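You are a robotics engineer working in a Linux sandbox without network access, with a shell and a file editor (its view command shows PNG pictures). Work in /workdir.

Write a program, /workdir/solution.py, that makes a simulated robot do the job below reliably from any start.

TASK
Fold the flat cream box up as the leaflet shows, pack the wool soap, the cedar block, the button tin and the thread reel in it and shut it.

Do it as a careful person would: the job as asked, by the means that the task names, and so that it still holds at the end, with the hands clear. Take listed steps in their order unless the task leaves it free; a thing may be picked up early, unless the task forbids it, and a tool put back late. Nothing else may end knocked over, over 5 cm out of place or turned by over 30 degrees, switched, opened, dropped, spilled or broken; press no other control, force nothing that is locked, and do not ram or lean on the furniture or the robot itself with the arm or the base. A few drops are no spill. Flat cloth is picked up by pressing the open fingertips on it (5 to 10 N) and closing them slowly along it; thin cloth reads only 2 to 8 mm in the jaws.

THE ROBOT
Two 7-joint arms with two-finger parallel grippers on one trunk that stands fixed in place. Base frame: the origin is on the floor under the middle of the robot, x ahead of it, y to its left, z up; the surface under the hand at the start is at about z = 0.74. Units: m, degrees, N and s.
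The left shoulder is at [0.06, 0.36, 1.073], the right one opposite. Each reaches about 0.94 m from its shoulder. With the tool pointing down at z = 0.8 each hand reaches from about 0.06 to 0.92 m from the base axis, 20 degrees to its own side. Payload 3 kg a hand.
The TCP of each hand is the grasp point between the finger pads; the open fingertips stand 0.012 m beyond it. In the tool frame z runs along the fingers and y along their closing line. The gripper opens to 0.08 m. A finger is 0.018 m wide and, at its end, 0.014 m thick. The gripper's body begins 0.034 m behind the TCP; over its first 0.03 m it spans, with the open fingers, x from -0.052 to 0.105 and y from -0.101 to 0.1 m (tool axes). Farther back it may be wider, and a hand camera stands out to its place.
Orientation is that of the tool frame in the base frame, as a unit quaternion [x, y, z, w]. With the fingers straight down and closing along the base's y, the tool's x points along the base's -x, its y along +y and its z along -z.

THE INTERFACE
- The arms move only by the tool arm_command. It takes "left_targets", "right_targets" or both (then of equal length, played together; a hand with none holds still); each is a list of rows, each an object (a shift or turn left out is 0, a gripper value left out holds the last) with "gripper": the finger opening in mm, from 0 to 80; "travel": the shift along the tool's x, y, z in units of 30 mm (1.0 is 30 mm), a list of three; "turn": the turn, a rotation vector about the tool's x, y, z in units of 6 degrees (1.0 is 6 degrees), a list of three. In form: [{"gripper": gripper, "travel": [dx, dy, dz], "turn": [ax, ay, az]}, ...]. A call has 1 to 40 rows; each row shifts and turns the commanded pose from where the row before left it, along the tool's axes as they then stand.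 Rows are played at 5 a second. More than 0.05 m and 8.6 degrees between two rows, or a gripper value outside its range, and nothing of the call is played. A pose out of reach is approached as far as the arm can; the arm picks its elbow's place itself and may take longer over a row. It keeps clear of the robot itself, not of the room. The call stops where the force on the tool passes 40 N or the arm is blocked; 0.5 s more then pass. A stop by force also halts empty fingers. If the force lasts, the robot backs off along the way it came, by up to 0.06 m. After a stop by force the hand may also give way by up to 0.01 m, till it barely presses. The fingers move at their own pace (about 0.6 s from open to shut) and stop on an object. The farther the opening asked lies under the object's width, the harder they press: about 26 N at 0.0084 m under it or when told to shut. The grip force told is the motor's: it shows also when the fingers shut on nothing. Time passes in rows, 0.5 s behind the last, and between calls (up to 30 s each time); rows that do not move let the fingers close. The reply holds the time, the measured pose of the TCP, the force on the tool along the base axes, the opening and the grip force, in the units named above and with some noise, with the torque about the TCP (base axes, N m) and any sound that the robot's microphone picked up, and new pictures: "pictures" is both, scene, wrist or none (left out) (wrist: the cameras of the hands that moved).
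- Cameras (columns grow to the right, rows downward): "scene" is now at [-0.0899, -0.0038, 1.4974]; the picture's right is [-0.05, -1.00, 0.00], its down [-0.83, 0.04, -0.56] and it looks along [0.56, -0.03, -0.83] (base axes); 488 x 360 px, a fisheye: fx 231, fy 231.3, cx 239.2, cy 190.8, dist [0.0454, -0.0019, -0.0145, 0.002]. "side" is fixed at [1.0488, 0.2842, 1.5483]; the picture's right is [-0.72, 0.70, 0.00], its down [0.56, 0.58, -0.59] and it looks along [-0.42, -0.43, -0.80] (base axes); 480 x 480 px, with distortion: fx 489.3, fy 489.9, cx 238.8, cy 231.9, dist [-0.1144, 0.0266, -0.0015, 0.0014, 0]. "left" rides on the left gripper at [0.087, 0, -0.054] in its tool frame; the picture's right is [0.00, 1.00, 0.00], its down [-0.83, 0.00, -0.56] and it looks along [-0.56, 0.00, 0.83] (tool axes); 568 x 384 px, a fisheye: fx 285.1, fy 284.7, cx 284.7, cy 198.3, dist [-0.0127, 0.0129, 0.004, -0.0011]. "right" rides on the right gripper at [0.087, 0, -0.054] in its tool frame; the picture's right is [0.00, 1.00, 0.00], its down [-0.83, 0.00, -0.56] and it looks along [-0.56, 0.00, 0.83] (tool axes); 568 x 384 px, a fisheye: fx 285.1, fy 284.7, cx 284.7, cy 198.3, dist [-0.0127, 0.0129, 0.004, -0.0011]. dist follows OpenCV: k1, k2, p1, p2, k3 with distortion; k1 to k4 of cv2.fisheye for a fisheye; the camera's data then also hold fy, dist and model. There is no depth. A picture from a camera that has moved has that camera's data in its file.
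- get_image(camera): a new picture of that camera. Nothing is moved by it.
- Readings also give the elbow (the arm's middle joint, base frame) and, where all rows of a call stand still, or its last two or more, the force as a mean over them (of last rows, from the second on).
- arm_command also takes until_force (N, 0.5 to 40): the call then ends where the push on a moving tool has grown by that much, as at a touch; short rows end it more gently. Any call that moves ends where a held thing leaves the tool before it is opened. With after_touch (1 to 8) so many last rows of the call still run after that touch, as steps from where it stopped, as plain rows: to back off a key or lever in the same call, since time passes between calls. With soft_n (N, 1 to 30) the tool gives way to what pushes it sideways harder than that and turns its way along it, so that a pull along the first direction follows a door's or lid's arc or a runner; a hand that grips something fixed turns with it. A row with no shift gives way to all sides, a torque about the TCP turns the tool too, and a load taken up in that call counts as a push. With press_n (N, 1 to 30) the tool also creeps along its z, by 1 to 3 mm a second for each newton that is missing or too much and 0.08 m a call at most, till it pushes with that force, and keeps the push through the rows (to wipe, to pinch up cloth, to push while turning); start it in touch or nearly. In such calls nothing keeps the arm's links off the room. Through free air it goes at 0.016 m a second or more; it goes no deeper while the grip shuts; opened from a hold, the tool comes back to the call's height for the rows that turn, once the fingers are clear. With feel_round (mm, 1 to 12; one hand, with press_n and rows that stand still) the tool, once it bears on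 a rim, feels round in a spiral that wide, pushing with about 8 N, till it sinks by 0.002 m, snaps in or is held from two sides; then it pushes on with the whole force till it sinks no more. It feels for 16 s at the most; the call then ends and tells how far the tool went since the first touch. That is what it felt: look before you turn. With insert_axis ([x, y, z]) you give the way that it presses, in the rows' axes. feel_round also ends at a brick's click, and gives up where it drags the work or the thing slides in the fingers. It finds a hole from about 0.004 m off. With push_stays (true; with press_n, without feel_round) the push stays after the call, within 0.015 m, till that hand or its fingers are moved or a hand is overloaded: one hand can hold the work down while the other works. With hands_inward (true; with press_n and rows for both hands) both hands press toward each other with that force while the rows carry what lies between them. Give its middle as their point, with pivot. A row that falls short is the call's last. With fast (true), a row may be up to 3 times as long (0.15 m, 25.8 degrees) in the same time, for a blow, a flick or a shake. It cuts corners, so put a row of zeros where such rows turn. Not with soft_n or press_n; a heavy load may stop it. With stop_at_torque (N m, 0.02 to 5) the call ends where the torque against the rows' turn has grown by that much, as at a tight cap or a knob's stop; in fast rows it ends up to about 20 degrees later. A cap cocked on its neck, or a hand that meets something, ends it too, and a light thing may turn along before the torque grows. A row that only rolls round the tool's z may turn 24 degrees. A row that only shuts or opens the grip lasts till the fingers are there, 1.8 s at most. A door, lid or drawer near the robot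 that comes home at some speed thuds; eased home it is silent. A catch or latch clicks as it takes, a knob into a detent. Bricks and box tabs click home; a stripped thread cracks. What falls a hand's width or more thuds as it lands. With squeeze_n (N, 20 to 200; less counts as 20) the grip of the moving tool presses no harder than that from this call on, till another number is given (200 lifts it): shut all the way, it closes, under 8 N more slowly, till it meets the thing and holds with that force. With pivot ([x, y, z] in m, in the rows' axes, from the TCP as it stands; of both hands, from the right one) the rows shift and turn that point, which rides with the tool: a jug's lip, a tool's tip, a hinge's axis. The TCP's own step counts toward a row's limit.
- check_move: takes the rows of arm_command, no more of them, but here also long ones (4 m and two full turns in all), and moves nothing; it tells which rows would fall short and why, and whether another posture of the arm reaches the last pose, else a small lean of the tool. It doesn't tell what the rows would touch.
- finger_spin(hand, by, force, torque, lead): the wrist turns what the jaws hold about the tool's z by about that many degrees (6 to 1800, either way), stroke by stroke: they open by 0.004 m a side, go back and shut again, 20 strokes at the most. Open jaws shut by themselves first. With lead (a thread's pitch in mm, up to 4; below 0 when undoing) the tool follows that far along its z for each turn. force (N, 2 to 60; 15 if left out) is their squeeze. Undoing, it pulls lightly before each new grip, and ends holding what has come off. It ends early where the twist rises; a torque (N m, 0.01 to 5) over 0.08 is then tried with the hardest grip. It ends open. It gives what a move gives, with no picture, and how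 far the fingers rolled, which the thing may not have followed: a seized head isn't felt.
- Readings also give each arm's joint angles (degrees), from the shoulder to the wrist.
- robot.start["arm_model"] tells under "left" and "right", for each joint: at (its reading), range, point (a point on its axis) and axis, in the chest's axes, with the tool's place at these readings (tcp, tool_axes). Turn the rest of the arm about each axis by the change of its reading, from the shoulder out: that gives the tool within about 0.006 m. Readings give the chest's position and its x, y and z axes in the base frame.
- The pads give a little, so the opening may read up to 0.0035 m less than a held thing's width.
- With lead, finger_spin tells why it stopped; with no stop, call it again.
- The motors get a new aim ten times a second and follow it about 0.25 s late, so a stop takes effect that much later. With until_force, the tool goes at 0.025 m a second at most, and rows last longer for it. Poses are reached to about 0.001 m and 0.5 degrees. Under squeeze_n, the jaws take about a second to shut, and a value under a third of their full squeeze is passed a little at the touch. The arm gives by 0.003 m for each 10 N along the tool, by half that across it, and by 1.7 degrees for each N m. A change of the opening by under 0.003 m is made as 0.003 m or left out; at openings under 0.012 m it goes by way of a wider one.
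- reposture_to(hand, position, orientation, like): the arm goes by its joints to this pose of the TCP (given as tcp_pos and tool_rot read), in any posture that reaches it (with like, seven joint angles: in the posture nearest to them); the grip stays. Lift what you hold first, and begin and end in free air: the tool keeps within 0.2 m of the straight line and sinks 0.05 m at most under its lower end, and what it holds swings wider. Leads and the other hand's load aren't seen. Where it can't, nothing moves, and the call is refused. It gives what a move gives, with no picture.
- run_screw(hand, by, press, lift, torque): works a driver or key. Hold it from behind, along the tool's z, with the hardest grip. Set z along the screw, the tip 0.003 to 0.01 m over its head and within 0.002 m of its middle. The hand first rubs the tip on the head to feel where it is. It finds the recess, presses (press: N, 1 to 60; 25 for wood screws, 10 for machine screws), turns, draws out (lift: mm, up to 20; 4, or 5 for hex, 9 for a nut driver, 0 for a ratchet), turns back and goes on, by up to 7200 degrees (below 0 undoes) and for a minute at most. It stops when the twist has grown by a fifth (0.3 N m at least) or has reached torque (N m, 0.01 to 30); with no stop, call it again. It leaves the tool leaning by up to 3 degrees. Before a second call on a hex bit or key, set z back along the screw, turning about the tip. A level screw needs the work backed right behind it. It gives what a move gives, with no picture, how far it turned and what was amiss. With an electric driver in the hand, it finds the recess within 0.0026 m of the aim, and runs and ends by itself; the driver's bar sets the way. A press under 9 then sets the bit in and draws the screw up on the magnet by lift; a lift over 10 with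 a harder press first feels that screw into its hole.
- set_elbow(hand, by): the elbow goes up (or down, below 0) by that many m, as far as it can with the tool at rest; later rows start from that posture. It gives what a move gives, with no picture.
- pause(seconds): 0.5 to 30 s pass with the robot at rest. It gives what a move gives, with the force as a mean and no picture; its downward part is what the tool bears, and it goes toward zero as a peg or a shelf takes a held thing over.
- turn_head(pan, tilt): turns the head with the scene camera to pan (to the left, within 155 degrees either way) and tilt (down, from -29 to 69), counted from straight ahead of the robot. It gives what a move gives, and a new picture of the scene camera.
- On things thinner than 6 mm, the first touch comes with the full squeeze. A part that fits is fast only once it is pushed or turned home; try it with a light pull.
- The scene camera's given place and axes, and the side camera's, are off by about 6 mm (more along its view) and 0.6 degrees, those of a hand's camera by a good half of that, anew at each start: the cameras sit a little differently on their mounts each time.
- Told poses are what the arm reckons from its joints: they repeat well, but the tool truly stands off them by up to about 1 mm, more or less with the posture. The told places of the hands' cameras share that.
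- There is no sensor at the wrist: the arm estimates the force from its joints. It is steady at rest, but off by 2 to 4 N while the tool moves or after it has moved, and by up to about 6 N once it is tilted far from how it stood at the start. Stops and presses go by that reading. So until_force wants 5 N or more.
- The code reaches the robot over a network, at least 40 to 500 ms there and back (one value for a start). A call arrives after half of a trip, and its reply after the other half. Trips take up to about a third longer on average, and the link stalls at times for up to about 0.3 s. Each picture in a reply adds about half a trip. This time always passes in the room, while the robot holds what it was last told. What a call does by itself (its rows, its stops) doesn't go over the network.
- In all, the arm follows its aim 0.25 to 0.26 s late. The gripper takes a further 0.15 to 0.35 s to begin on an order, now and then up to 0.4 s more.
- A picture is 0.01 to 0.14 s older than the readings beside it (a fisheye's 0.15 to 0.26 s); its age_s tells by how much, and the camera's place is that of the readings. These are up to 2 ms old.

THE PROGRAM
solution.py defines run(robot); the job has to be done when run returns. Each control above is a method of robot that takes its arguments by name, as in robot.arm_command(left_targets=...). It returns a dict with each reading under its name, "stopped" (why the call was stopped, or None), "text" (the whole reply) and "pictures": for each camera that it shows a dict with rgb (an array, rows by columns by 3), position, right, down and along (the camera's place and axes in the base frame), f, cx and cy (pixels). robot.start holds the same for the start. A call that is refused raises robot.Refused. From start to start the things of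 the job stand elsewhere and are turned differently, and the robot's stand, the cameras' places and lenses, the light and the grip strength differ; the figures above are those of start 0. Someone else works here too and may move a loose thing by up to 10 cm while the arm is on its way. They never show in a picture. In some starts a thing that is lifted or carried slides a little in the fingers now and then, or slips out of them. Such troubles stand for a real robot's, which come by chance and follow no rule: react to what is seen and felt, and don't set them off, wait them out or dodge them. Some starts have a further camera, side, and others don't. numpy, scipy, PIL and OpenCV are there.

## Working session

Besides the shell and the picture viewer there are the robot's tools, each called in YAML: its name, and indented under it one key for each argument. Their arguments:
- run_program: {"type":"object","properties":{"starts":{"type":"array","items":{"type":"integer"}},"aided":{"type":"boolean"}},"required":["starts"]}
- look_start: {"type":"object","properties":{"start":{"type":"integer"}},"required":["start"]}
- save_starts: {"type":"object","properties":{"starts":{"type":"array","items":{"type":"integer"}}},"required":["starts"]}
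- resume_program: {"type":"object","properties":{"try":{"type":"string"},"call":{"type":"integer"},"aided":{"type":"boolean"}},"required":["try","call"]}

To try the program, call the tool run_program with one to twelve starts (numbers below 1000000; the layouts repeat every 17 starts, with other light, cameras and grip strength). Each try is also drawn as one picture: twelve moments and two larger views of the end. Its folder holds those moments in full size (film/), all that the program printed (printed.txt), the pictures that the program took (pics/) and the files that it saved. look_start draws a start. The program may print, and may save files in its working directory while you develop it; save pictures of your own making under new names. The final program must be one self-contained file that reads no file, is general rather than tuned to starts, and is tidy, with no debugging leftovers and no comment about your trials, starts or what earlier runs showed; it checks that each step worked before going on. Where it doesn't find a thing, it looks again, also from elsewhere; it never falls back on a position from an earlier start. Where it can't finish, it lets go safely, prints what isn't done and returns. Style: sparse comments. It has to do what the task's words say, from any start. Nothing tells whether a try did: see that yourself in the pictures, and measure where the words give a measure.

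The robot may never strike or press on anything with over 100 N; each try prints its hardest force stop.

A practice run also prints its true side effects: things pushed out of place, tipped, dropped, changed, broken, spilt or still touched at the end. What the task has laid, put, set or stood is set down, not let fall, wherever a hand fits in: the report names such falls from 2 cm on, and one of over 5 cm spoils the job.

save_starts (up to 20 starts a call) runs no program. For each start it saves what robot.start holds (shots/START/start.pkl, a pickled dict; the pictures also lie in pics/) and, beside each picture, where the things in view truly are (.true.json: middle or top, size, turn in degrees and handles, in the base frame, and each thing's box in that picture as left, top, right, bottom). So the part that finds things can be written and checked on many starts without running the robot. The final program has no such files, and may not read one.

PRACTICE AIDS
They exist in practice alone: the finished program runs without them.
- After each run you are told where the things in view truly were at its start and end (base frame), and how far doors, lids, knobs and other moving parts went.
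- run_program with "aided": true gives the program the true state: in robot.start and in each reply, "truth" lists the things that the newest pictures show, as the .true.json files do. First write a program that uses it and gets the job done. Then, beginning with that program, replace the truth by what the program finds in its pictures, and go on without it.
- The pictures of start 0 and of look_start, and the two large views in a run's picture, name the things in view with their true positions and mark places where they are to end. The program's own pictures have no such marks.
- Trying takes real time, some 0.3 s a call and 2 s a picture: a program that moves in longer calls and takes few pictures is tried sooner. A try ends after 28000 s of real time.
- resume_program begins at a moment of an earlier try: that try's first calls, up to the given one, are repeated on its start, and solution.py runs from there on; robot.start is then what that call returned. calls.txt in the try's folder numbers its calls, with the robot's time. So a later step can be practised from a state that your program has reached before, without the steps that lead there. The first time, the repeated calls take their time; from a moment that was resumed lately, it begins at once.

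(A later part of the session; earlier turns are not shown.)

```bash
cd /workdir/new; cat p7_fold.py
```

```text
# ---------------------------------------------------------------- folding

def wall_point(angle, radius):
    """(outward, up) of a point on the outer face of a panel folded up from the table."""
    c, s = cs(angle)
    return vec(radius * c + CARD / 2 * s, radius * s + CARD / 2 * (1 - c))


def outer_corner(R, direction, opening=0, x=0):
    """The tool point at the outer edge of the fingertip that lies toward direction."""
    return vec(x, (FINGER + opening / 2) * np.sign(R[:, 1] @ direction), TIP)


def toward_robot(box):
    return -X * np.sign(box.axes[0, 0])


def come_down(bench, h, pose, opening):
    """Brings a hand from its own end of the box to just above pose."""
    arms = bench.arms
    arms.glide({h: [(pose[0] + bench.box.axes @ (40 * bench.side(h)) + 110 * Z, pose[1], opening), up(pose, 55), up(pose, 55)]})
    if arms.go(h, up(pose, 8), step=5, until_force=12):
        raise Failed('something is in the way')


def pin(bench, h, x, y, tilt, opening=80, force=26, against=0 * X):
    """Holds the card down with a leaning hand's fingertips."""
    arms, box, side = bench.arms, bench.box, bench.side(h)
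    pose = box.pose(vec(x, y, CARD), lean(side, tilt) @ upright(side), vec(8, 0, TIP))
    come_down(bench, h, pose, opening)
    arms.go(h, arms.loaded(h, pose, force * Z), arms.loaded(h, pose, force * Z + box.axes @ against), step=3)
    if arms.force(h)[2] < 0.4 * force:
        raise Failed('the card is not under the fingers')


class Fold:
    """Folds a flat panel up: a finger's side lifts its edge by friction, then pushes it over from behind."""

    def __init__(self, bench, h, name, length, camera, places, leans=(14, 20), opening=0):
        self.bench, self.arms, self.box, self.hand = bench, bench.arms, bench.box, h
        panel = PANELS[NAMES.index(name)]
        self.hinge, self.out, self.length = panel.hinge * (1, 1, 0), panel.out, length
        self.camera, self.places, self.leans, self.opening = camera, places, leans, opening
        self.corner = outer_corner(upright(camera), -self.out, opening, 8)
        self.shift = 0

    def pose(self, grip, point, tilt):
        tilt = min(tilt, 0.4 * tilt) if self.opening else tilt
        R = lean(self.out, tilt) @ lean(self.camera, self.leans[grip]) @ upright(self.camera)
        return self.box.pose(self.hinge + self.places[grip] + (point[0] + self.shift) * self.out + point[1] * Z, R, self.corner)

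    def on_edge(self, grip, angle, tilt, push, drop=0, down=0):
        point = wall_point(angle, self.length) - drop * cs(90 - tilt)
        force = self.box.axes @ (vec(self.out, Z).T @ cs(angle)) * push + down * Z
        return self.arms.loaded(self.hand, self.pose(grip, point, tilt), force)

    def key_poses(self):
        return [self.pose(0, (self.length + 8, 0), -3), self.pose(0, (self.length + 4, 22), 6),
                self.pose(1, (self.length + 2, 20), 10), self.pose(1, wall_point(150, 0.72 * self.length), 0)]

    def feel_edge(self, pushes):
        arms, h = self.arms, self.hand
        start = self.pose(0, (self.length + 4, 0), -3)
        come_down(self.bench, h, start, self.opening)
        arms.go(h, up(start, 2), arms.loaded(h, start, 3 * Z), step=5)
        for push in pushes:
            arms.go(h, self.on_edge(0, 0, -3, push, down=3), step=3)
            p, R = arms.pose(h)
            off = (self.box.local(p + R @ self.corner) - self.hinge) @ self.out - self.shift - self.length
            self.shift += off
            if push == pushes[-1] and off > -0.8:
                return
        raise Failed('the edge is not where it was seen')

    def lift(self, push):
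        """Tells whether the edge stayed on the finger."""
        arms, h = self.arms, self.hand
        self.feel_edge((7, push, push, push))
        arms.go(h, *[self.on_edge(0, angle, np.interp(angle, [8, 42], [-3, 8]), push) for angle in range(4, 47, 6)])
        held = arms.lag(h) @ self.box.axes @ self.out > 2
        arms.go(h, self.pose(0, (self.length + 4, 22), 5), self.pose(1, (self.length + 6, 14), 0))
        return held

    def push_over(self, start, top, dwell):
        arms, h, length = self.arms, self.hand, self.length
        x, z = wall_point(start, length)
        drop = np.clip(z - 1, 0, 0.36 * length)
        behind, way = self.pose(1, (x + 6, z - drop), 0), []
        if np.linalg.norm(behind[0] - arms.aim[h][0]) > 25:
            come_down(self.bench, h, behind, self.opening)
        arms.go(h, behind, behind, behind, self.on_edge(1, start, 0, 7, drop), step=3)
        for angle in np.arange(start, min(85, top), 7):
            way.append(self.on_edge(1, angle, np.interp(angle, [20, 45, 60, 90], [0, 10, 10, 0]),
                                    np.interp(angle, [35, 70], [9, 0]), np.interp(angle, [45, 75], [drop, 0.28 * length])))
        for angle in np.linspace(min(92, top), top, int(max(top - 92, 0) / 8) + 2):
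            force = self.box.axes @ (vec(self.out, Z).T @ cs(angle - 90)) * np.interp(angle, [92, 140], [4, 8])
            way.append(arms.loaded(h, self.pose(1, wall_point(angle, 0.72 * length), 0), force))
        arms.go(h, *way, step=8)
        arms.wait(dwell)
        back = [self.pose(1, wall_point(angle, 0.72 * length), 0) for angle in np.linspace(top, 60, 6)]
        arms.go(h, *back, self.pose(1, (0.8 * length, 55), 0))


def persist(bench, what, focus, creases, done, action, tries=7):
    """Repeats an action till a look at the box shows that it has worked."""
    for count in range(tries + 1):
        if count or focus != bench.focus:
            moved = bench.notice_moves(bench.look(focus, creases if count else ()), unpacked(bench))
            if moved:
                clear_way(bench, bench.box, moved)
                bench.look(focus)
        if done(bench.box.angles):
            return
        if count < tries:
            attempt(bench, what, action, count)
    raise Failed(what + ' did not work')


def fold_panel(bench, name, focus, stances, goal, top=160, dwell=10, push=12):
    """stances gives the choice of (fold, pinning hand, where it pins, its opening)."""
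    def room(stance):
        fold, holder, (x, y), _ = stance
        side = bench.side(holder)
        pinned = bench.box.pose(vec(x, y, CARD), lean(side, 21) @ upright(side))
        return min(leeway({fold.hand: pose, holder: pinned}) for pose in fold.key_poses())

    def action(count):
        fold, holder, (x, y), opening = max(stances(), key=room)
        angle = bench.box.angles[name]
        pin(bench, holder, x, y, 21, opening, 28, -4.5 * fold.out)
        if angle > 9 or fold.lift(push + min(count, 3)):
            fold.push_over(angle if angle > 9 else 15, top + 4 * (angle > goal - 15), dwell)

    ears = {child.name: (-36, 6) for child in PANELS if child.parent == name}
    persist(bench, 'folding the ' + name, focus, {name: (0, 0.66 * top), **ears}, lambda angles: angles[name] > goal, action)


def fold_sides(bench):
    for s, side in SIDES.items():
        def stances():
            return [(Fold(bench, h, side + ' side', SIDE_HEIGHT, bench.side(h), (12 * bench.side(h), 42 * bench.side(h))),
                     holder, (-14 * s, 50 * bench.side(holder)[1]), 80) for h, holder in (HANDS, HANDS[::-1])]

        fold_panel(bench, side + ' side', 0, stances, 82)


def sweep_ear(bench, h, s, top=155):
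    """A fingertip swings the ear at this hand's end of a side wall round into the box."""
    arms, box, end = bench.arms, bench.box, bench.side(h)
    c, n = cs(box.angles[SIDES[s] + ' side'])
    along, inward = vec(s * c, 0, n), vec(-s * n, 0, c)

    def pose(angle, gap=0, height=None):
        ear, face = vec(end, inward).T @ cs(angle), vec(end, inward).T @ cs(angle + 90)
        radius = np.interp(angle, [-40, 0, 55, 90, 150], [24, 35, 35, 28, 30])
        radius -= vec(12, 8.5, 0) * np.clip(2 * face, -1, 1) @ ear
        point = s * SIDE_X * X + EAR_Y * end + 14 * along + radius * ear - (1.5 + gap + np.abs(face) @ (12, 8.5, 0)) * face
        point[2] = height or np.interp(angle, [40, 115], [8, 15])
        return box.pose(point, lean(s * X, np.interp(angle, [40, 80], [9, 0])) @ lean(end, 10) @ upright(end))

    come_down(bench, h, pose(-45, 6), 0)
    arms.go(h, pose(-45, 6), *map(pose, np.linspace(-35, top, 15)), step=12)
    arms.wait(3)
    arms.go(h, *map(pose, np.linspace(top, 60, 5)), pose(60, height=65))


def straighten(bench, h, s):
    """Nudges a side wall upright."""
    end = bench.side(h)
    R, corner = lean(end, 10) @ upright(end), outer_corner(upright(end), -s * X, x=8)
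    way = [(97, 60), (97, 29), (86, 29), (81, 29), (81, 29), (92, 29), (92, 60)]
    bench.arms.go(h, *[bench.box.pose(vec(s * x, 35 * end[1], z), R, corner) for x, z in way], step=12)


def fold_ears(bench):
    for end, h, holder, hold in ((' back ear', bench.back, bench.front, (-58, 14, 70)),
                                 (' front ear', bench.front, bench.back, (130, 12, 80))):
        def action(count):
            pin(bench, holder, 0, *hold, force=20)
            for s, side in SIDES.items():
                if bench.box.angles[side + end] < 80:
                    sweep_ear(bench, h, s, 155 + 3 * min(count, 2))
                    if h == bench.front:
                        straighten(bench, h, s)

        creases = {side + end: (-36, 120) for side in SIDES.values()}
        persist(bench, 'folding the ears', 0, {**{side + ' side': (72, 100) for side in SIDES.values()}, **creases},
                lambda angles: min(angles[name] for name in creases) >= 80, action, 4)


class Front:
    """Raises the front wall by its far edge and rolls the inner wall over the ears into its slots."""

    LENGTH = FRONT_HEIGHT + RIM_WIDTH + INNER_HEIGHT
    OPENING = 44
    BEND = ((-132.2, 42.4, 0), (-121.6, 49.8, 0), (-106.9, 55.6, 0), (-98, 60.9, 0), (-86.6, 64.9, 3),
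            (-75.3, 67, 6), (-65.6, 66.9, 6), (-55.6, 64.9, 5), (-48.5, 61.4, 4))
    ROLL = ((-51, 54, -92), (-46, 47, -85), (-43, 41, -80), (-42, 33, -76), (-42, 26, -73), (-42, 19, -70),
            (-42, 13, -70), (-42, 8, -70), (-47, 8, -69), (-52, 8, -68), (-57, 8, -67), (-60, 8, -65))
    GATHER = ((-85, 27, 32, 50), (-76, 29, 32, 42), (-71, 29, 30, 34), (-71, 28, 18, 28))

    def __init__(self, bench):
        self.bench, self.arms, self.box, self.hand = bench, bench.arms, bench.box, bench.front
        self.R, self.shift = upright(toward_robot(self.box)), 1.7

    def pose(self, y, z, tilt=0, opening=OPENING):
        return self.box.pose(vec(0, y, z), lean(-Y, tilt) @ self.R, outer_corner(self.R, Y, opening)) + (opening,)

    def on_edge(self, angle, tilt, push, down=0, drop=0):
        x, z = wall_point(angle, self.LENGTH)
        force = self.box.axes @ (vec(-Y, Z).T @ cs(angle)) * push + down * Z
        return self.arms.loaded(self.hand, self.pose(FRONT_Y - x - self.shift, z - drop, tilt), force)

    def edge(self):
        R, t = self.box.frames()[NAMES.index('inner wall')]
        return self.box.local(R @ vec(0, FRONT_Y - self.LENGTH, 0) + t)[1:]

    def lift(self):
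        arms, h = self.arms, self.hand
        start = self.pose(FRONT_Y - self.LENGTH - 5, 0, -3)
        come_down(self.bench, h, start, self.OPENING)
        arms.go(h, up(start, 2), arms.loaded(h, start, 3 * Z), step=5)
        for _ in range(3):
            arms.go(h, self.on_edge(0, -3, 7, down=3), step=3)
            p, R = arms.pose(h)
            edge = self.box.local(p + R @ outer_corner(self.R, Y, arms.opening(h)))[1]
            off = FRONT_Y - self.LENGTH - self.shift - edge
            self.shift += off
            if off > -0.8:
                break
        arms.go(h, *[self.on_edge(angle, np.interp(angle, [5, 40], [-3, 10]), np.interp(angle, [20, 45], [7, 5]))
                     for angle in range(4, 45, 5)])
        arms.go(h, self.pose(-155, 45, 3))

    def bend(self):
        arms, h, (y, z) = self.arms, self.hand, self.edge()
        start, angle = self.pose(y - 6, max(z - 5, 0.5)), np.degrees(np.arctan2(z, FRONT_Y - y))
        come_down(self.bench, h, start, self.OPENING)
        arms.go(h, start, *[self.on_edge(a, 0, 5, drop=5) for a in np.linspace(max(angle, 4), max(angle, 27), 4)], step=8)
        arms.go(h, *[self.pose(*point) for point in self.BEND], step=5)

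    def gather(self):
        """Raises a wall that has sprung back half rolled: the outer finger lifts it, the inner one bears on it."""
        x, z = wall_point(min(self.box.angles['front wall'], 50), FRONT_HEIGHT)
        way = [self.box.pose(vec(0, y, height), lean(-Y, tilt) @ self.R, outer_corner(self.R, -Y, opening - 2 * FINGER)) + (opening,)
               for y, height, tilt, opening in ((FRONT_Y - x - 9, max(z - 8, 1), 32, 58),) + self.GATHER]
        come_down(self.bench, self.hand, way[0], way[0][2])
        for pose in way:
            self.arms.go(self.hand, pose, step=4)

    def roll(self, first):
        arms, h, holder = self.arms, self.hand, self.bench.back
        p, R = arms.pose(holder)
        arms.go(holder, *[(p + self.box.axes @ step, R) for step in ((0, 0, 4), (0, 35, 8), (0, 70, 70))], step=20)
        for inner, z, outer in self.ROLL[first:]:
            arms.go(h, self.pose(inner + FINGER, z, 0, inner - outer), step=4)
            if arms.force(h)[2] > 20:
                arms.go(h, up(arms.pose(h), 2), grip=60)
                raise Failed('the inner wall has caught on something')

    def straddle(self):
        self.arms.glide({self.bench.back: [self.box.pose(vec(0, 160, 170), upright(Y))]})
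        come_down(self.bench, self.hand, self.pose(-29, 30, 0, 40), 40)

    def latch(self):
        """Drags the pinched inner wall down into its slots."""
        arms, h, pinch = self.arms, self.hand, self.arms.aim[self.hand]
        for force in (12, 20, 26, 30, 32):
            if arms.clicks < 2:
                arms.go(h, arms.loaded(h, up(pinch, -4), force * Z), step=3)
        arms.go(h, up(pinch, -5), step=4)
        arms.go(h, arms.aim[h], grip=60)
        arms.go(h, up(pinch, 62), step=10)


def fold_front(bench):
    """The front wall stays upright only once both its tabs have clicked home."""
    def holds(angles):
        return angles['front wall'] > 84 and (bench.arms.clicks >= 2 or len(pinches) > 4)

    def action(count):
        front, angles = Front(bench), bench.box.angles
        if angles['front wall'] <= 84:
            pin(bench, bench.back, 0, 52, 24, 0, 24)
        if front.edge()[1] < 5 and angles['front wall'] < 30:
            return front.lift()
        if angles['front wall'] > 84:
            pinches.append(count)
            front.straddle()
            front.roll(6)
        elif angles['rim'] + angles['inner wall'] < 70:
            front.bend()
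            front.roll(0)
        else:
            front.gather()
            front.roll(5)
        angles.update(TRAY)
        front.latch()

    pinches, creases = [], {'front wall': (0, 93), 'rim': (0, 100), 'inner wall': (0, 110)}
    persist(bench, 'rolling the front wall', -30, creases, holds, action, 12)
    bench.box.angles.update(TRAY)


def fold_wings(bench):
    for s, side in SIDES.items():
        def stances():
            return [(Fold(bench, bench.back, side + ' wing', WING_HEIGHT, Y, (187 * Y, 200 * Y)), bench.front, (-14 * s, 126), 80)]

        fold_panel(bench, side + ' wing', 150, stances, 90)


def fold_flap(bench):
    """The flap is left well short of square, so that it springs against the front wall when tucked in."""
    def stances():
        near = toward_robot(bench.box)
        fold = Fold(bench, bench.back, 'flap', FLAP_HEIGHT, near, (54 * near, 54 * near), (12, 12), 70)
        return [(fold, bench.front, (-14 * near[0], 148), 50)]

    fold_panel(bench, 'flap', 150, stances, 44, 96, 0.5, 14)
```

```bash
cd /workdir/new; cat p8_shut.py; cat bld fin sm; cat dbg.py extra.py
```

```text
# ---------------------------------------------------------------- packing and shutting

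def lid_point(back, lid, along_lid, flap=None, along_flap=0):
    """(y, z) of a point on the outer face of the lid, or of its flap."""
    point = vec(BACK_Y, CARD / 2) + 39.8 * cs(back) + along_lid * cs(back + lid)
    if flap is None:
        return point + CARD / 2 * cs(back + lid - 90)
    return point + along_flap * cs(back + lid + flap) + CARD / 2 * cs(back + lid + flap - 90)


class Lid:
    """The back hand works the lid while the front hand holds the box down by its rim."""

    OPENING, TILT = 60, 30
    OVER = ((5, 105), (15, 100), (25, 95), (35, 88), (45, 80), (54, 74))

    def __init__(self, bench):
        self.bench, self.arms, self.box = bench, bench.arms, bench.box
        self.hand, self.holder = bench.back, bench.front
        self.R = upright(toward_robot(self.box))
        self.rim = self.box.pose(vec(0, -66.5, 42), lean(-Y, 40) @ upright(-Y), vec(8.5, 0, TIP))

    def hold(self):
        come_down(self.bench, self.holder, self.rim, 70)
        self.arms.go(self.holder, self.arms.loaded(self.holder, self.rim, 20 * Z), step=4)
        if self.arms.force(self.holder)[2] < 11:
            raise Failed('the rim is not under the fingers')

    def on_flap(self, angle, out=0, height=14):
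        tilt = np.interp(angle, [0, 25, 90], [15, 12, -32])
        point = vec(BACK_Y, CARD / 2) + 161.5 * cs(angle) + height * cs(90 - tilt) + out * cs(-tilt)
        return self.box.pose(vec(0, *point), lean(Y, tilt) @ self.R)

    def raise_back(self):
        """Swings the lid up by its flap and holds it there till the back wall's crease has set."""
        arms, h, start = self.arms, self.hand, max(self.box.angles['back wall'], 0)
        self.hold()
        come_down(self.bench, h, self.on_flap(start, 6, 24), 44)
        arms.go(h, self.on_flap(start, 6, 16), self.on_flap(start) + (24,), self.on_flap(start) + (0,), step=12)
        arms.go(h, *map(self.on_flap, np.linspace(start, 80, 20)))
        arms.wait(15)
        arms.go(h, *map(self.on_flap, np.linspace(76, 50, 7)))
        arms.go(h, self.on_flap(50), grip=50)
        arms.go(h, self.on_flap(50, 0, 70), step=15)

    def behind(self, point, opening, inner=False):
        """The back hand with the outer or inner edge of its forward fingertip at (y, z)."""
        corner = outer_corner(self.R, -Y, opening - 2 * FINGER * inner)
        return self.box.pose(vec(0, *point), lean(Y, self.TILT) @ self.R, corner) + (opening,)

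    def astride(self, lid, back=68):
        """One finger holds the back wall upright, and the other bears on the lid."""
        inner = 90 - lid <= self.TILT
        y = back - (self.OPENING + FINGER * (not inner)) * cs(self.TILT)[0]
        c, s = cs(90 - lid)
        return self.behind((y, 41.3 + (CARD / 2 + (BACK_Y - y) * s) / c), self.OPENING, inner)

    def before(self, point, tilt=26):
        return self.box.pose(vec(0, *point), lean(-Y, tilt) @ upright(-Y), vec(-8.5, 0, TIP))

    def tuck(self, lid, flap, along, ahead):
        return self.before(lid_point(90, lid, 121, flap, along) + (ahead, 0))

    def bring_over(self):
        arms, h, back, lid = self.arms, self.hand, self.box.angles['back wall'], self.box.angles['lid']
        self.hold()
        if lid < 60:
            arms.glide({h: [up(self.behind(lid_point(back, lid, 215), 0), 30), self.behind(lid_point(back - 7, lid, 175), 0)]})
            along = np.interp(lid, *zip(*self.OVER))
            arms.go(h, *[self.behind(lid_point(angle, lid, along), 0) for angle in np.linspace(back - 7, 85, 6)], step=20)
            arms.go(h, *[self.behind(lid_point(90, max(angle, lid), min(along, radius)), self.OPENING)
                         for angle, radius in self.OVER], step=12)
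        else:
            come_down(self.bench, h, self.astride(lid - 4, 76), self.OPENING)
        arms.go(h, self.astride(max(lid, 58), 71), self.astride(max(lid, 63), 70), step=5)
        if arms.force(self.holder)[2] < 11:
            raise Failed('the box slid from under the fingers')

    def tuck_in(self):
        """The front hand keeps the flap bent while the lid comes down, till its tip is inside the box."""
        arms, h, holder = self.arms, self.hand, self.holder
        start = max(60, self.box.angles['lid'] - 3)
        along = np.interp(start, [60, 77, 80], [18, 14, 11])
        arms.go(holder, up(self.rim, 2), self.before((-85, 58), 40), self.before((-90, 220 - 2 * start), 28), step=12)
        arms.go(holder, *[self.tuck(start, flap, along, ahead)
                          for flap, ahead in ((40, 0), (55, 0), (70, 0), (85, 1), (95, 2), (100, 3.5))], step=6)
        for lid, lead, along in ((65, 2.5, 17), (70, 3, 16), (74, 3.5, 15), (77, 4, 14), (80, 4.5, 11)):
            if lid > start:
                arms.play({h: line(arms.aim[h], self.astride(lid + lead), 1.5),
                           holder: line(arms.aim[holder], self.tuck(lid, 100, along, 4), 3)})
        arms.go(holder, self.before((-60, 54)), self.before((-85, 62), 30), step=4)

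    def press(self):
        arms, h = self.arms, self.hand
        arms.go(h, self.astride(88), self.astride(93), step=2)
        arms.wait(10)
        arms.go(h, self.astride(90, 71), self.astride(80, 74), step=2)
        arms.go(h, up(arms.aim[h], 80), step=8)


def raise_back_wall(bench):
    persist(bench, 'raising the back wall', 40, {'back wall': (0, 93), 'flap': (36, 60)},
            lambda angles: angles['back wall'] > 30, lambda count: Lid(bench).raise_back(), 4)


def wall_gap(box, points):
    x, y, _ = box.local(points).T
    return min(80 - np.abs(x).max(), y.min() + 58, 67 - y.max())


def is_packed(box, thing):
    return thing.body()[:, 2].max() < 37 and wall_gap(box, thing.body() + thing.place) > -3


def unpacked(bench):
    return [thing for thing in bench.things if not is_packed(bench.box, thing)]


def is_astray(box, thing):
    askew = abs(wrap(thing.yaw - box.yaw, 180)) * (not thing.round)
    return thing.tip or askew > 15 or np.linalg.norm(box.local(thing.place) - thing.slot) > 10


def free_slots(bench, thing):
    """Its own place in the box, or the nearest ones that no other thing takes up."""
    box, shape = bench.box, thing.skin()[0] @ bench.box.axes.T
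    shifts = sorted(itertools.product(range(-84, 85, 7), range(-70, 71, 7), [0]), key=np.linalg.norm)
    places = [box.world(thing.slot + shift) for shift in shifts]
    return [place for place in places
            if wall_gap(box, shape + place) > 9 and gap_to(bench.solids(thing), shape + place) > 3][:12]


def plan_packing(bench, thing):
    x, y, _ = bench.box.axes.T
    cameras = {bench.front: [-y], bench.back: []} if thing.round else dict.fromkeys(HANDS, (x, -x))
    slots = free_slots(bench, thing)
    crowded = any(is_packed(bench.box, other) and is_astray(bench.box, other) for other in bench.things if other is not thing)
    return None if thing.tip else plan_carry(bench, thing, slots if crowded else slots[:1], cameras)


def can_pack(bench, thing, x, y, z, yaw):
    """Whether the thing could be packed from there, with the back wall raised."""
    back = bench.box.angles['back wall']
    with supposing(bench, box=bench.box.but(angles={'back wall': back if back > 20 else 36})):
        with supposing(thing, place=vec(x, y, z), yaw=yaw, tip=None):
            return bool(plan_packing(bench, thing))


def bring_near(bench, thing):
    box = bench.box
    beside = box.world((np.sign(box.local(thing.place)[0]) * 150, -70, 0))
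    blocked = distance_from(paint(box.corners() + [zone(box, 125, -100, 270)]))
    thing.stations.append(thing.place)
    for station in thing.stations:
        blocked[np.linalg.norm(GRID[..., :2] - station[:2], axis=2) < 25] = 0
    set_aside(bench, thing, blocked, beside, functools.lru_cache(None)(functools.partial(can_pack, bench, thing)))


def fetch(bench):
    """While the lid still lies flat, brings near what it will be in the way of."""
    for thing in bench.things:
        for _ in range(6):
            if len(thing.stations) > 1 and stretch(thing.place) < 790 or can_pack(bench, thing, *thing.place, thing.yaw):
                break
            attempt(bench, 'fetching the ' + thing.name, bring_near, bench, thing)
    bench.look(40)


def pack_thing(bench, thing):
    with supposing(bench, may_brush_lid=len(thing.stations) > 3):
        plan = plan_packing(bench, thing)
        if plan:
            carry(bench, thing, *plan)
        else:
            bring_near(bench, thing)


def next_thing(bench, left):
    """The round things go in last, since the fingers need their room to set the others down."""
    due = sorted((thing for thing in left if thing.round == left[0].round), key=lambda thing: len(thing.stations) // 3)
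    return next((thing for thing in due if plan_packing(bench, thing)), due[0])


def pack(bench):
    tidied = []
    for _ in range(24):
        left = unpacked(bench)
        if not left:
            return
        strays = [thing for thing in bench.things if thing not in left and is_astray(bench.box, thing) and tidied.count(thing) < 2]
        tidied += strays[:1]
        first = strays[0] if strays else next_thing(bench, left)
        attempt(bench, 'packing the ' + first.name, pack_thing, bench, first)
        views = bench.look(40, {'back wall': (21, 54)})
        bench.notice_moves(views, unpacked(bench))
        for thing in bench.things:
            if is_packed(bench.box, thing) and not thing.tip:
                sight(bench, thing, views, 30)
    raise Failed('the %s is not in the box' % left[0].name)


def shut(bench):
    def action(count):
        lid = Lid(bench)
        lid.bring_over()
        if bench.box.angles['back wall'] + bench.box.angles['lid'] < 171:
            lid.tuck_in()
        lid.press()

    persist(bench, 'shutting the lid', 40, {'back wall': (0, 87), 'lid': (0, 96)},
            lambda angles: angles['back wall'] > 82 and angles['back wall'] + angles['lid'] > 177, action, 4)


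# ---------------------------------------------------------------- the job

STEPS = (('finding the box and the things', Bench.survey), ('laying the blank out', arrange),
         ('the side walls', fold_sides), ('the ears', fold_ears), ('the front wall', fold_front),
         ("the lid's wings", fold_wings), ("the lid's flap", fold_flap), ('fetching the things', fetch),
         ('the back wall', raise_back_wall), ('packing', pack), ('shutting the lid', shut))


def run(robot):
    bench = Bench(robot)
    for done, (_, step) in enumerate(STEPS):
        try:
            step(bench)
        except (Failed, Lost, robot.Refused) as trouble:
            print('Stopped: %s. Not done: %s.' % (trouble, ', '.join(name for name, _ in STEPS[done:])))
            ease_off(bench, let_go=True)
            break
    try:
        bench.fly(IDLE)
    except (Failed, robot.Refused) as trouble:
        print('The hands could not be drawn back: %s' % trouble)
#!/usr/bin/env python3
# bld [last]  |  bld RUN CALL first [last]
import sys,glob,zlib,base64,os,py_compile
os.chdir('/workdir/new'); a=sys.argv[1:]
s=''.join(open(f).read() for f in sorted(glob.glob('p[0-9]_*.py'))+['dbg.py']+glob.glob('extra.py'))
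if len(a)>=3:
    f=glob.glob(f'/workdir/runs/{a[0]}*/state_{a[1]}.pkl')[0]
    s+='SAVED=%r\ndef run(robot): drive(robot,STAGES,SAVED,%s,%r,%r)\n'%(base64.b64encode(zlib.compress(open(f,'rb').read())).decode(),a[1],a[2],a[3] if len(a)>3 else None)
else: s+='def run(robot): drive(robot,STAGES,last=%r)\n'%(a[0] if a else None)
open('../solution.py','w').write(s); py_compile.compile('../solution.py',doraise=True)
#!/usr/bin/env python3
import glob,os,ast,re,py_compile,collections
os.chdir('/workdir/new')
s='\n\n\n'.join(open(f).read().strip('\n') for f in sorted(glob.glob('p[0-9]_*.py')))+'\n'
open('../solution.py','w').write(s); py_compile.compile('../solution.py',doraise=True)
t=ast.parse(s)
loads=collections.Counter(); defs=set()
for n in ast.walk(t):
    if isinstance(n,ast.Name):
        if isinstance(n.ctx,ast.Load): loads[n.id]+=1
        else: defs.add(n.id)
    elif isinstance(n,ast.Attribute):
        if isinstance(n.ctx,ast.Load): loads[n.attr]+=1
        else: defs.add(n.attr)
    elif isinstance(n,(ast.FunctionDef,ast.ClassDef)): defs.add(n.name)
    elif isinstance(n,(ast.Import,ast.ImportFrom)): defs|={a.asname or a.name for a in n.names}
print('unused:',[d for d in defs if not loads[d]])
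for f in ast.walk(t):
    if isinstance(f,ast.FunctionDef):
        l={n.id for n in ast.walk(f) if isinstance(n,ast.Name) and isinstance(n.ctx,ast.Load)}
        st={n.id for n in ast.walk(f) if isinstance(n,ast.Name) and not isinstance(n.ctx,ast.Load)}|{a.arg for a in f.args.args}
        u=st-l-{'_','self'}
        if u: print(f.name,u)
print(len(s.splitlines()),'lines; longest',max(map(len,s.splitlines())),'; triple blanks',len(re.findall(r'\n\n\n\n',s)))
print([l for l in s.splitlines() if re.search(r'truth|open\(|pickle|imwrite|TODO|start \d',l)])
#!/usr/bin/env python3
import sys,glob,os,re
n=int(sys.argv[1]) if len(sys.argv)>1 else 1
for d in sorted(sorted(glob.glob('/workdir/runs/*'),key=os.path.getmtime)[-n:]):
    print('===',d.split('/')[-1]); cur=[]; 
    if not os.path.exists(d+'/log.txt'): print(open(d+'/printed.txt').read()[-1500:]); continue
    L=open(d+'/log.txt').readlines(); key=lambda l:re.match(r'\s*look (\d+) ag=(\S+)',l); best={}
    for i,l in enumerate(L):
        if key(l): best[key(l)[1]]=max(best.get(key(l)[1],('',0)),(key(l)[2],i))
    for l in [l for i,l in enumerate(L) if not key(l) or best[key(l)[1]][1]==i]:
        l=l.strip()
        m=re.match(r'look (\d+) ag=(\S+) at \[.*?\] \S+(?: err \[(.*?)\] (\S+))?(.*)',l)
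        if m:
            e=[float(x) for x in (m[3] or '0').split()]; s=re.sub(r' [RL][bf]e=-\S+','',m[5]); s=re.sub(r'(-?\d+)\((-?\d+)\)',lambda k:k[1] if abs(int(k[1])-int(k[2]))<4 else k[0],s); s=re.sub(r' (rim|inner)=\S+| flap=\d+\(8.\)| [RL]side=8[0-3]','',s)
            if float(m[2])<0.3: cur+=[m[1]+'?']*(cur[-1:]!=[m[1]+'?']); continue
            if float(m[2])<0.58: s+=' ag'+m[2]
            if max(map(abs,e))>2.6: s+=' ERR%s'%e
            if s and not re.fullmatch(r" back=[34].( flap=\S+)?",s): cur.append(m[1]+s)
        elif l.startswith('carry'):
            m=re.match(r'carry (\d+) \w+ (\w+) (.)\w+ turn (\S+) tilt (\S+) lift (\S+) \d (.*) -> (.*) off (.*) err (.*)',l); 
            f=lambda s:','.join('%.0f'%float(x) for x in re.findall(r'-?\d+\.?\d*',s))
            cur.append(f'{m[1]} {m[2]} {m[3]}{m[4]}/{m[5]}/{m[6]} {f(m[7])} off {f(m[9])} e {f(m[10])}')
        elif l.startswith('##'): w=l.split(); print(' ',w[1],w[3],' '.join(w[7:]),'|','; '.join(cur)); cur=[]
        elif 'held thing' in l and l.startswith('STOP'): cur.append('H'+l.split()[1])
        elif l.endswith('as the arm can: row 1') or 'row 1 (row 1: the wrist' in l: cur.append('R'+l.split()[1])
        elif ': stopped in row' not in l: cur.append(l.replace('heard: ','').replace(' hand out of reach, approached as far as the arm can','').replace('the force on the tool passed its limit at','').split('(the read')[0][:130])
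    print('  ','; '.join(cur[:24]+cur[24:][-4:]))
os.system('date +%T')
import pickle, builtins, time, traceback, base64, os
np.set_printoptions(precision=1, suppress=True, linewidth=200)
def print(*a):
    with open('log.txt','a') as f: builtins.print(*a,file=f)
class Spy:
    def __init__(s,r): s.r=r; s.start=r.start; s.Refused=r.Refused; s.n=0; s.T={}; s.clock=0; s.fresh={}
    def __getattr__(s,k):
        def f(**a):
            try: rep=getattr(s.r,k)(**a)
            except s.Refused as e: print('   REFUSED',s.n,k,str(e)[:150]); raise
            if k in ('reposture_to','set_elbow'): builtins.print(s.n+1,'%.0f'%rep['clock'],k,a['hand'],rep[a['hand']+'_elbow'],rep[a['hand']+'_joint angles'],file=open('trace.txt','a'))
            s.n+=1; s.clock=rep.get('clock',s.clock)
            if k!='get_image' and k!='check_move': s.fresh={}
            for t in rep.get('truth') or []:
                o=s.T.get(t['name'])
                if o and 'cream box' not in t['name'] and t['name'] not in ('wool soap','cedar block','button tin','thread reel') and np.linalg.norm(vec(*t['centre'])-o['centre'])>0.0025: print('   MOVED',s.n,t['name'],o['centre'],t['centre'])
            if rep.get('stopped') and 'until_force' in a: builtins.print(s.n,'TOUCH',rep['stopped'][:140],file=open('trace.txt','a'))
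            for t in rep.get('truth') or []: s.T[t['name']]=t; s.fresh[t['name']]=t
            if rep.get('stopped') and ('until_force' not in a or 'held' in rep['stopped']): print('   STOP',s.n,rep['stopped'][:110])
            for l in rep['text'].split('\n'):
                if 'out of reach' in l and k!='set_elbow' or l.startswith('heard'): print('   NOTE',s.n,l[:160])
            return rep
        return f
def short(n): return n.replace('right ','R').replace('left ','L').replace('front ear','fe').replace('back ear','be').replace(' wall','')
def tname(n): return n[15:].replace('lid wing','wing').replace('lid flap','flap').replace('wall top','rim')
def state(b):
    d=dict(model=b.arms.model,focus=b.focus,fixes=b.fixes,woods=b.woods,box=vars(b.box),table=b.table and {k:(np.minimum(v,255).astype(np.uint8) if k=='free' else v) for k,v in vars(b.table).items()},things=[(t.place,t.yaw) for t in b.things],tips=[t.tip and tuple(t.tip) for t in b.things])
    return d
def restore(b,d):
    b.fixes,b.woods=d['fixes'],d['woods']; b.box=Box(**d['box']); b.table=Table.__new__(Table); vars(b.table).update(d['table'])
    for t,(p,y) in zip(b.things,d['things']): t.place,t.yaw=p,y
    for t,k in zip(b.things,d.get('tips',[])): t.tip=k and Tip(*k)
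def mark(b,tag):
    print('##',tag,'call',b.robot.n,'t',b.robot.clock,*(['table near %.0f left %.0f foot %.0f'%(b.table.near,b.table.left,b.table.foot(600))] if tag=='survey' else [])); pickle.dump(state(b),open('state_%d.pkl'%b.robot.n,'wb'))
_look=Bench.look; _measure=Bench.measure
def measure(s,views,guess,creases):
    box=_measure(s,views,guess,creases); T=s.robot.fresh; t=T.get('flat cream box')
    pickle.dump(dict(views=[(v.camera,v.picture) for v in views],hands=[s.arms.pose(h)+(s.arms.opening(h),) for h in HANDS],state=state(s),creases=creases,truth=T),open('look_%03d.pkl'%s.robot.n,'wb'))
    msg='  look %d ag=%.2f at %s %.1f'%(s.robot.n,agreement(views,box,s.solids()),box.origin,box.yaw)
    A={tname(n):t['now'] for n,t in T.items() if 'now' in t}
    if t: msg+=' err %s %.1f'%(box.origin[:2]-1000*vec(*t['centre'][:2]),wrap(box.yaw-t['yaw']))
    for n,a in box.angles.items():
        if n in creases or abs(a-A.get(n,a))>3.5: msg+=' %s=%.0f'%(short(n),a)+('(%.0f)'%A[n] if n in A else '')
    print(msg); return box
Bench.measure=measure
_carry=carry
def carry(bench,thing,goal,yaw,grasp,way):
    p=thing.place.copy(); _carry(bench,thing,goal,yaw,grasp,way); t=bench.robot.fresh.get(thing.name)
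    print('  carry',bench.robot.n,thing.name,grasp.hand,'turn',grasp.turn,'tilt',grasp.tilt,'lift %.0f'%(way[0][0][2]-757),len(way),p[:2],'->',goal[:2],'off',(thing.place-goal)[:2],'err',t and ((thing.place-1000*vec(*t['centre']))[:2],round(wrap(thing.yaw-t['yaw'],180)*(not thing.round)),t['tilt']))
_inspect=Bench.inspect
def inspect(s,thing):
    _inspect(s,thing); t=s.robot.T.get(thing.name)
    print('  INSPECT',s.robot.n,thing.name,s.box.local(thing.place)[:2].round(),'%.0f'%wrap(thing.yaw-s.box.yaw,180),thing.tip and vec(*thing.tip).round(),t and 'e%s z%.0f tilt %d'%((thing.place-1000*vec(*t['centre']))[:2].round(),1000*t['centre'][2]-740,t['tilt']))
    pickle.dump(state(s),open('state_%d.pkl'%s.robot.n,'wb'))
Bench.inspect=inspect
_ft=Thing.fit_tipped
def ft(t,views,near,solids):
    r=_ft(t,views,near,solids); b=BENCH[0]
    pickle.dump(dict(views=[(v.camera,v.picture,v.hands) for v in views],state=state(b),near=near,name=t.name,truth=b.robot.T.get(t.name),r=r[:2]),open('tip_%03d.pkl'%b.robot.n,'wb')); return r
Thing.fit_tipped=ft

def drive(robot,stages,saved=None,n=0,first=None,last=None):
    r=Spy(robot)
    if saved:
        import zlib
        d=pickle.loads(zlib.decompress(base64.b64decode(saved))); r.n=n; r.start=dict(r.pause(seconds=0.5),arm_model=d['model'])
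    b=BENCH[0]=Bench(r)
    if saved: restore(b,d); b.focus=d['focus']
    names=[f.__name__ for f in stages]
    try:
        for f in stages[names.index(first) if first else 0:names.index(last)+1 if last else None]:
            f(b); mark(b,f.__name__)
        if not last: b.fly(IDLE); print('ALL DONE')
    except Exception: print(traceback.format_exc().split("\n")[-2], [f.name for f in traceback.extract_tb(__import__("sys").exc_info()[2])])
    return b
_play=Arms.play; SPLIT=[0]; BENCH=[None]; PICS=[None]
def trace(a,paths,tag=''):
    b=BENCH[0]; import sys; f=sys._getframe(2); names=[]
    while f and len(names)<2:
        if f.f_code.co_name not in ('go','both','play','glide','<dictcomp>','<listcomp>'): names.append(f.f_code.co_name)
        f=f.f_back
    s='%d %.0f %s '%(a.robot.n,a.robot.clock,'<'.join(names))
    for h in HANDS:
        p,R=a.pose(h); F=a.force(h)@b.box.axes
        if h in paths: s+=' %s%s lag%s F%s g%.0f'%(h[0].upper(),b.box.local(p+R[:,2]*12),a.lag(h)@b.box.axes,F.round(),a.opening(h))
        elif np.linalg.norm(F)>8: s+=' %s F%s'%(h[0],F.round())
        if np.linalg.norm(F)>9 and p[2]>850: print('   AIRFORCE',a.robot.n,names,h,p,a.force(h),a.reply[h+'_elbow'])
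    s+=' o%.1f'%max(np.degrees(np.linalg.norm(cv2.Rodrigues(a.pose(h)[1].T@a.aim[h][1])[0])) for h in paths)+' l%.0f e%.0f'%(1000*a.reply['left_elbow'][1],1000*a.reply['right_elbow'][1])
    s+=' j'+' '.join(str(np.round(a.reply[h+'_joint angles'][4:6]).astype(int)) for h in paths)
    if PICS[0]:
        for c in PICS[0]: a.robot.get_image(camera=c)
        T=a.robot.fresh; t=T.get('flat cream box')
        if t: s+=' | %s %.0f'%(b.box.local(1000*vec(*t['centre']))[:2],wrap(t['yaw']-b.box.yaw))
        s+=' '+' '.join('%s=%.0f'%(short(tname(n)),t['now']) for n,t in sorted(T.items()) if 'now' in t and abs(t['now']-b.box.angles[tname(n)])>2.5)
    with open('trace.txt','a') as f: builtins.print(re.sub(r'\.(?=[ \]])','',re.sub(r'(?<=[ \[]) +','',s)).replace('-0 ','0 '),file=f)
def play(a,paths,carrying=False,**o):
    n=max(map(len,paths.values())); k=SPLIT[0] if SPLIT[0] and 'until_force' not in o and min(p[-1][0][2] for p in paths.values())<830 else n
    paths={h:p+[p[-1][:2]]*(n-len(p)) for h,p in paths.items()}
    for i in range(0,n,k):
        try: r=_play(a,{h:p[i:i+k] for h,p in paths.items()},carrying,**o)
        finally: trace(a,paths)
    return r
Arms.play=play
_drag=drag
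def drag(bench,thing):
    p=thing.place; h,s,e=plan_drag(bench,thing); _drag(bench,thing); print('  DRAG',bench.robot.n,h,p,e[0]-s[0],'->',thing.place,bench.robot.T[thing.name]['centre'])
STAGES=[s for _,s in STEPS]
```

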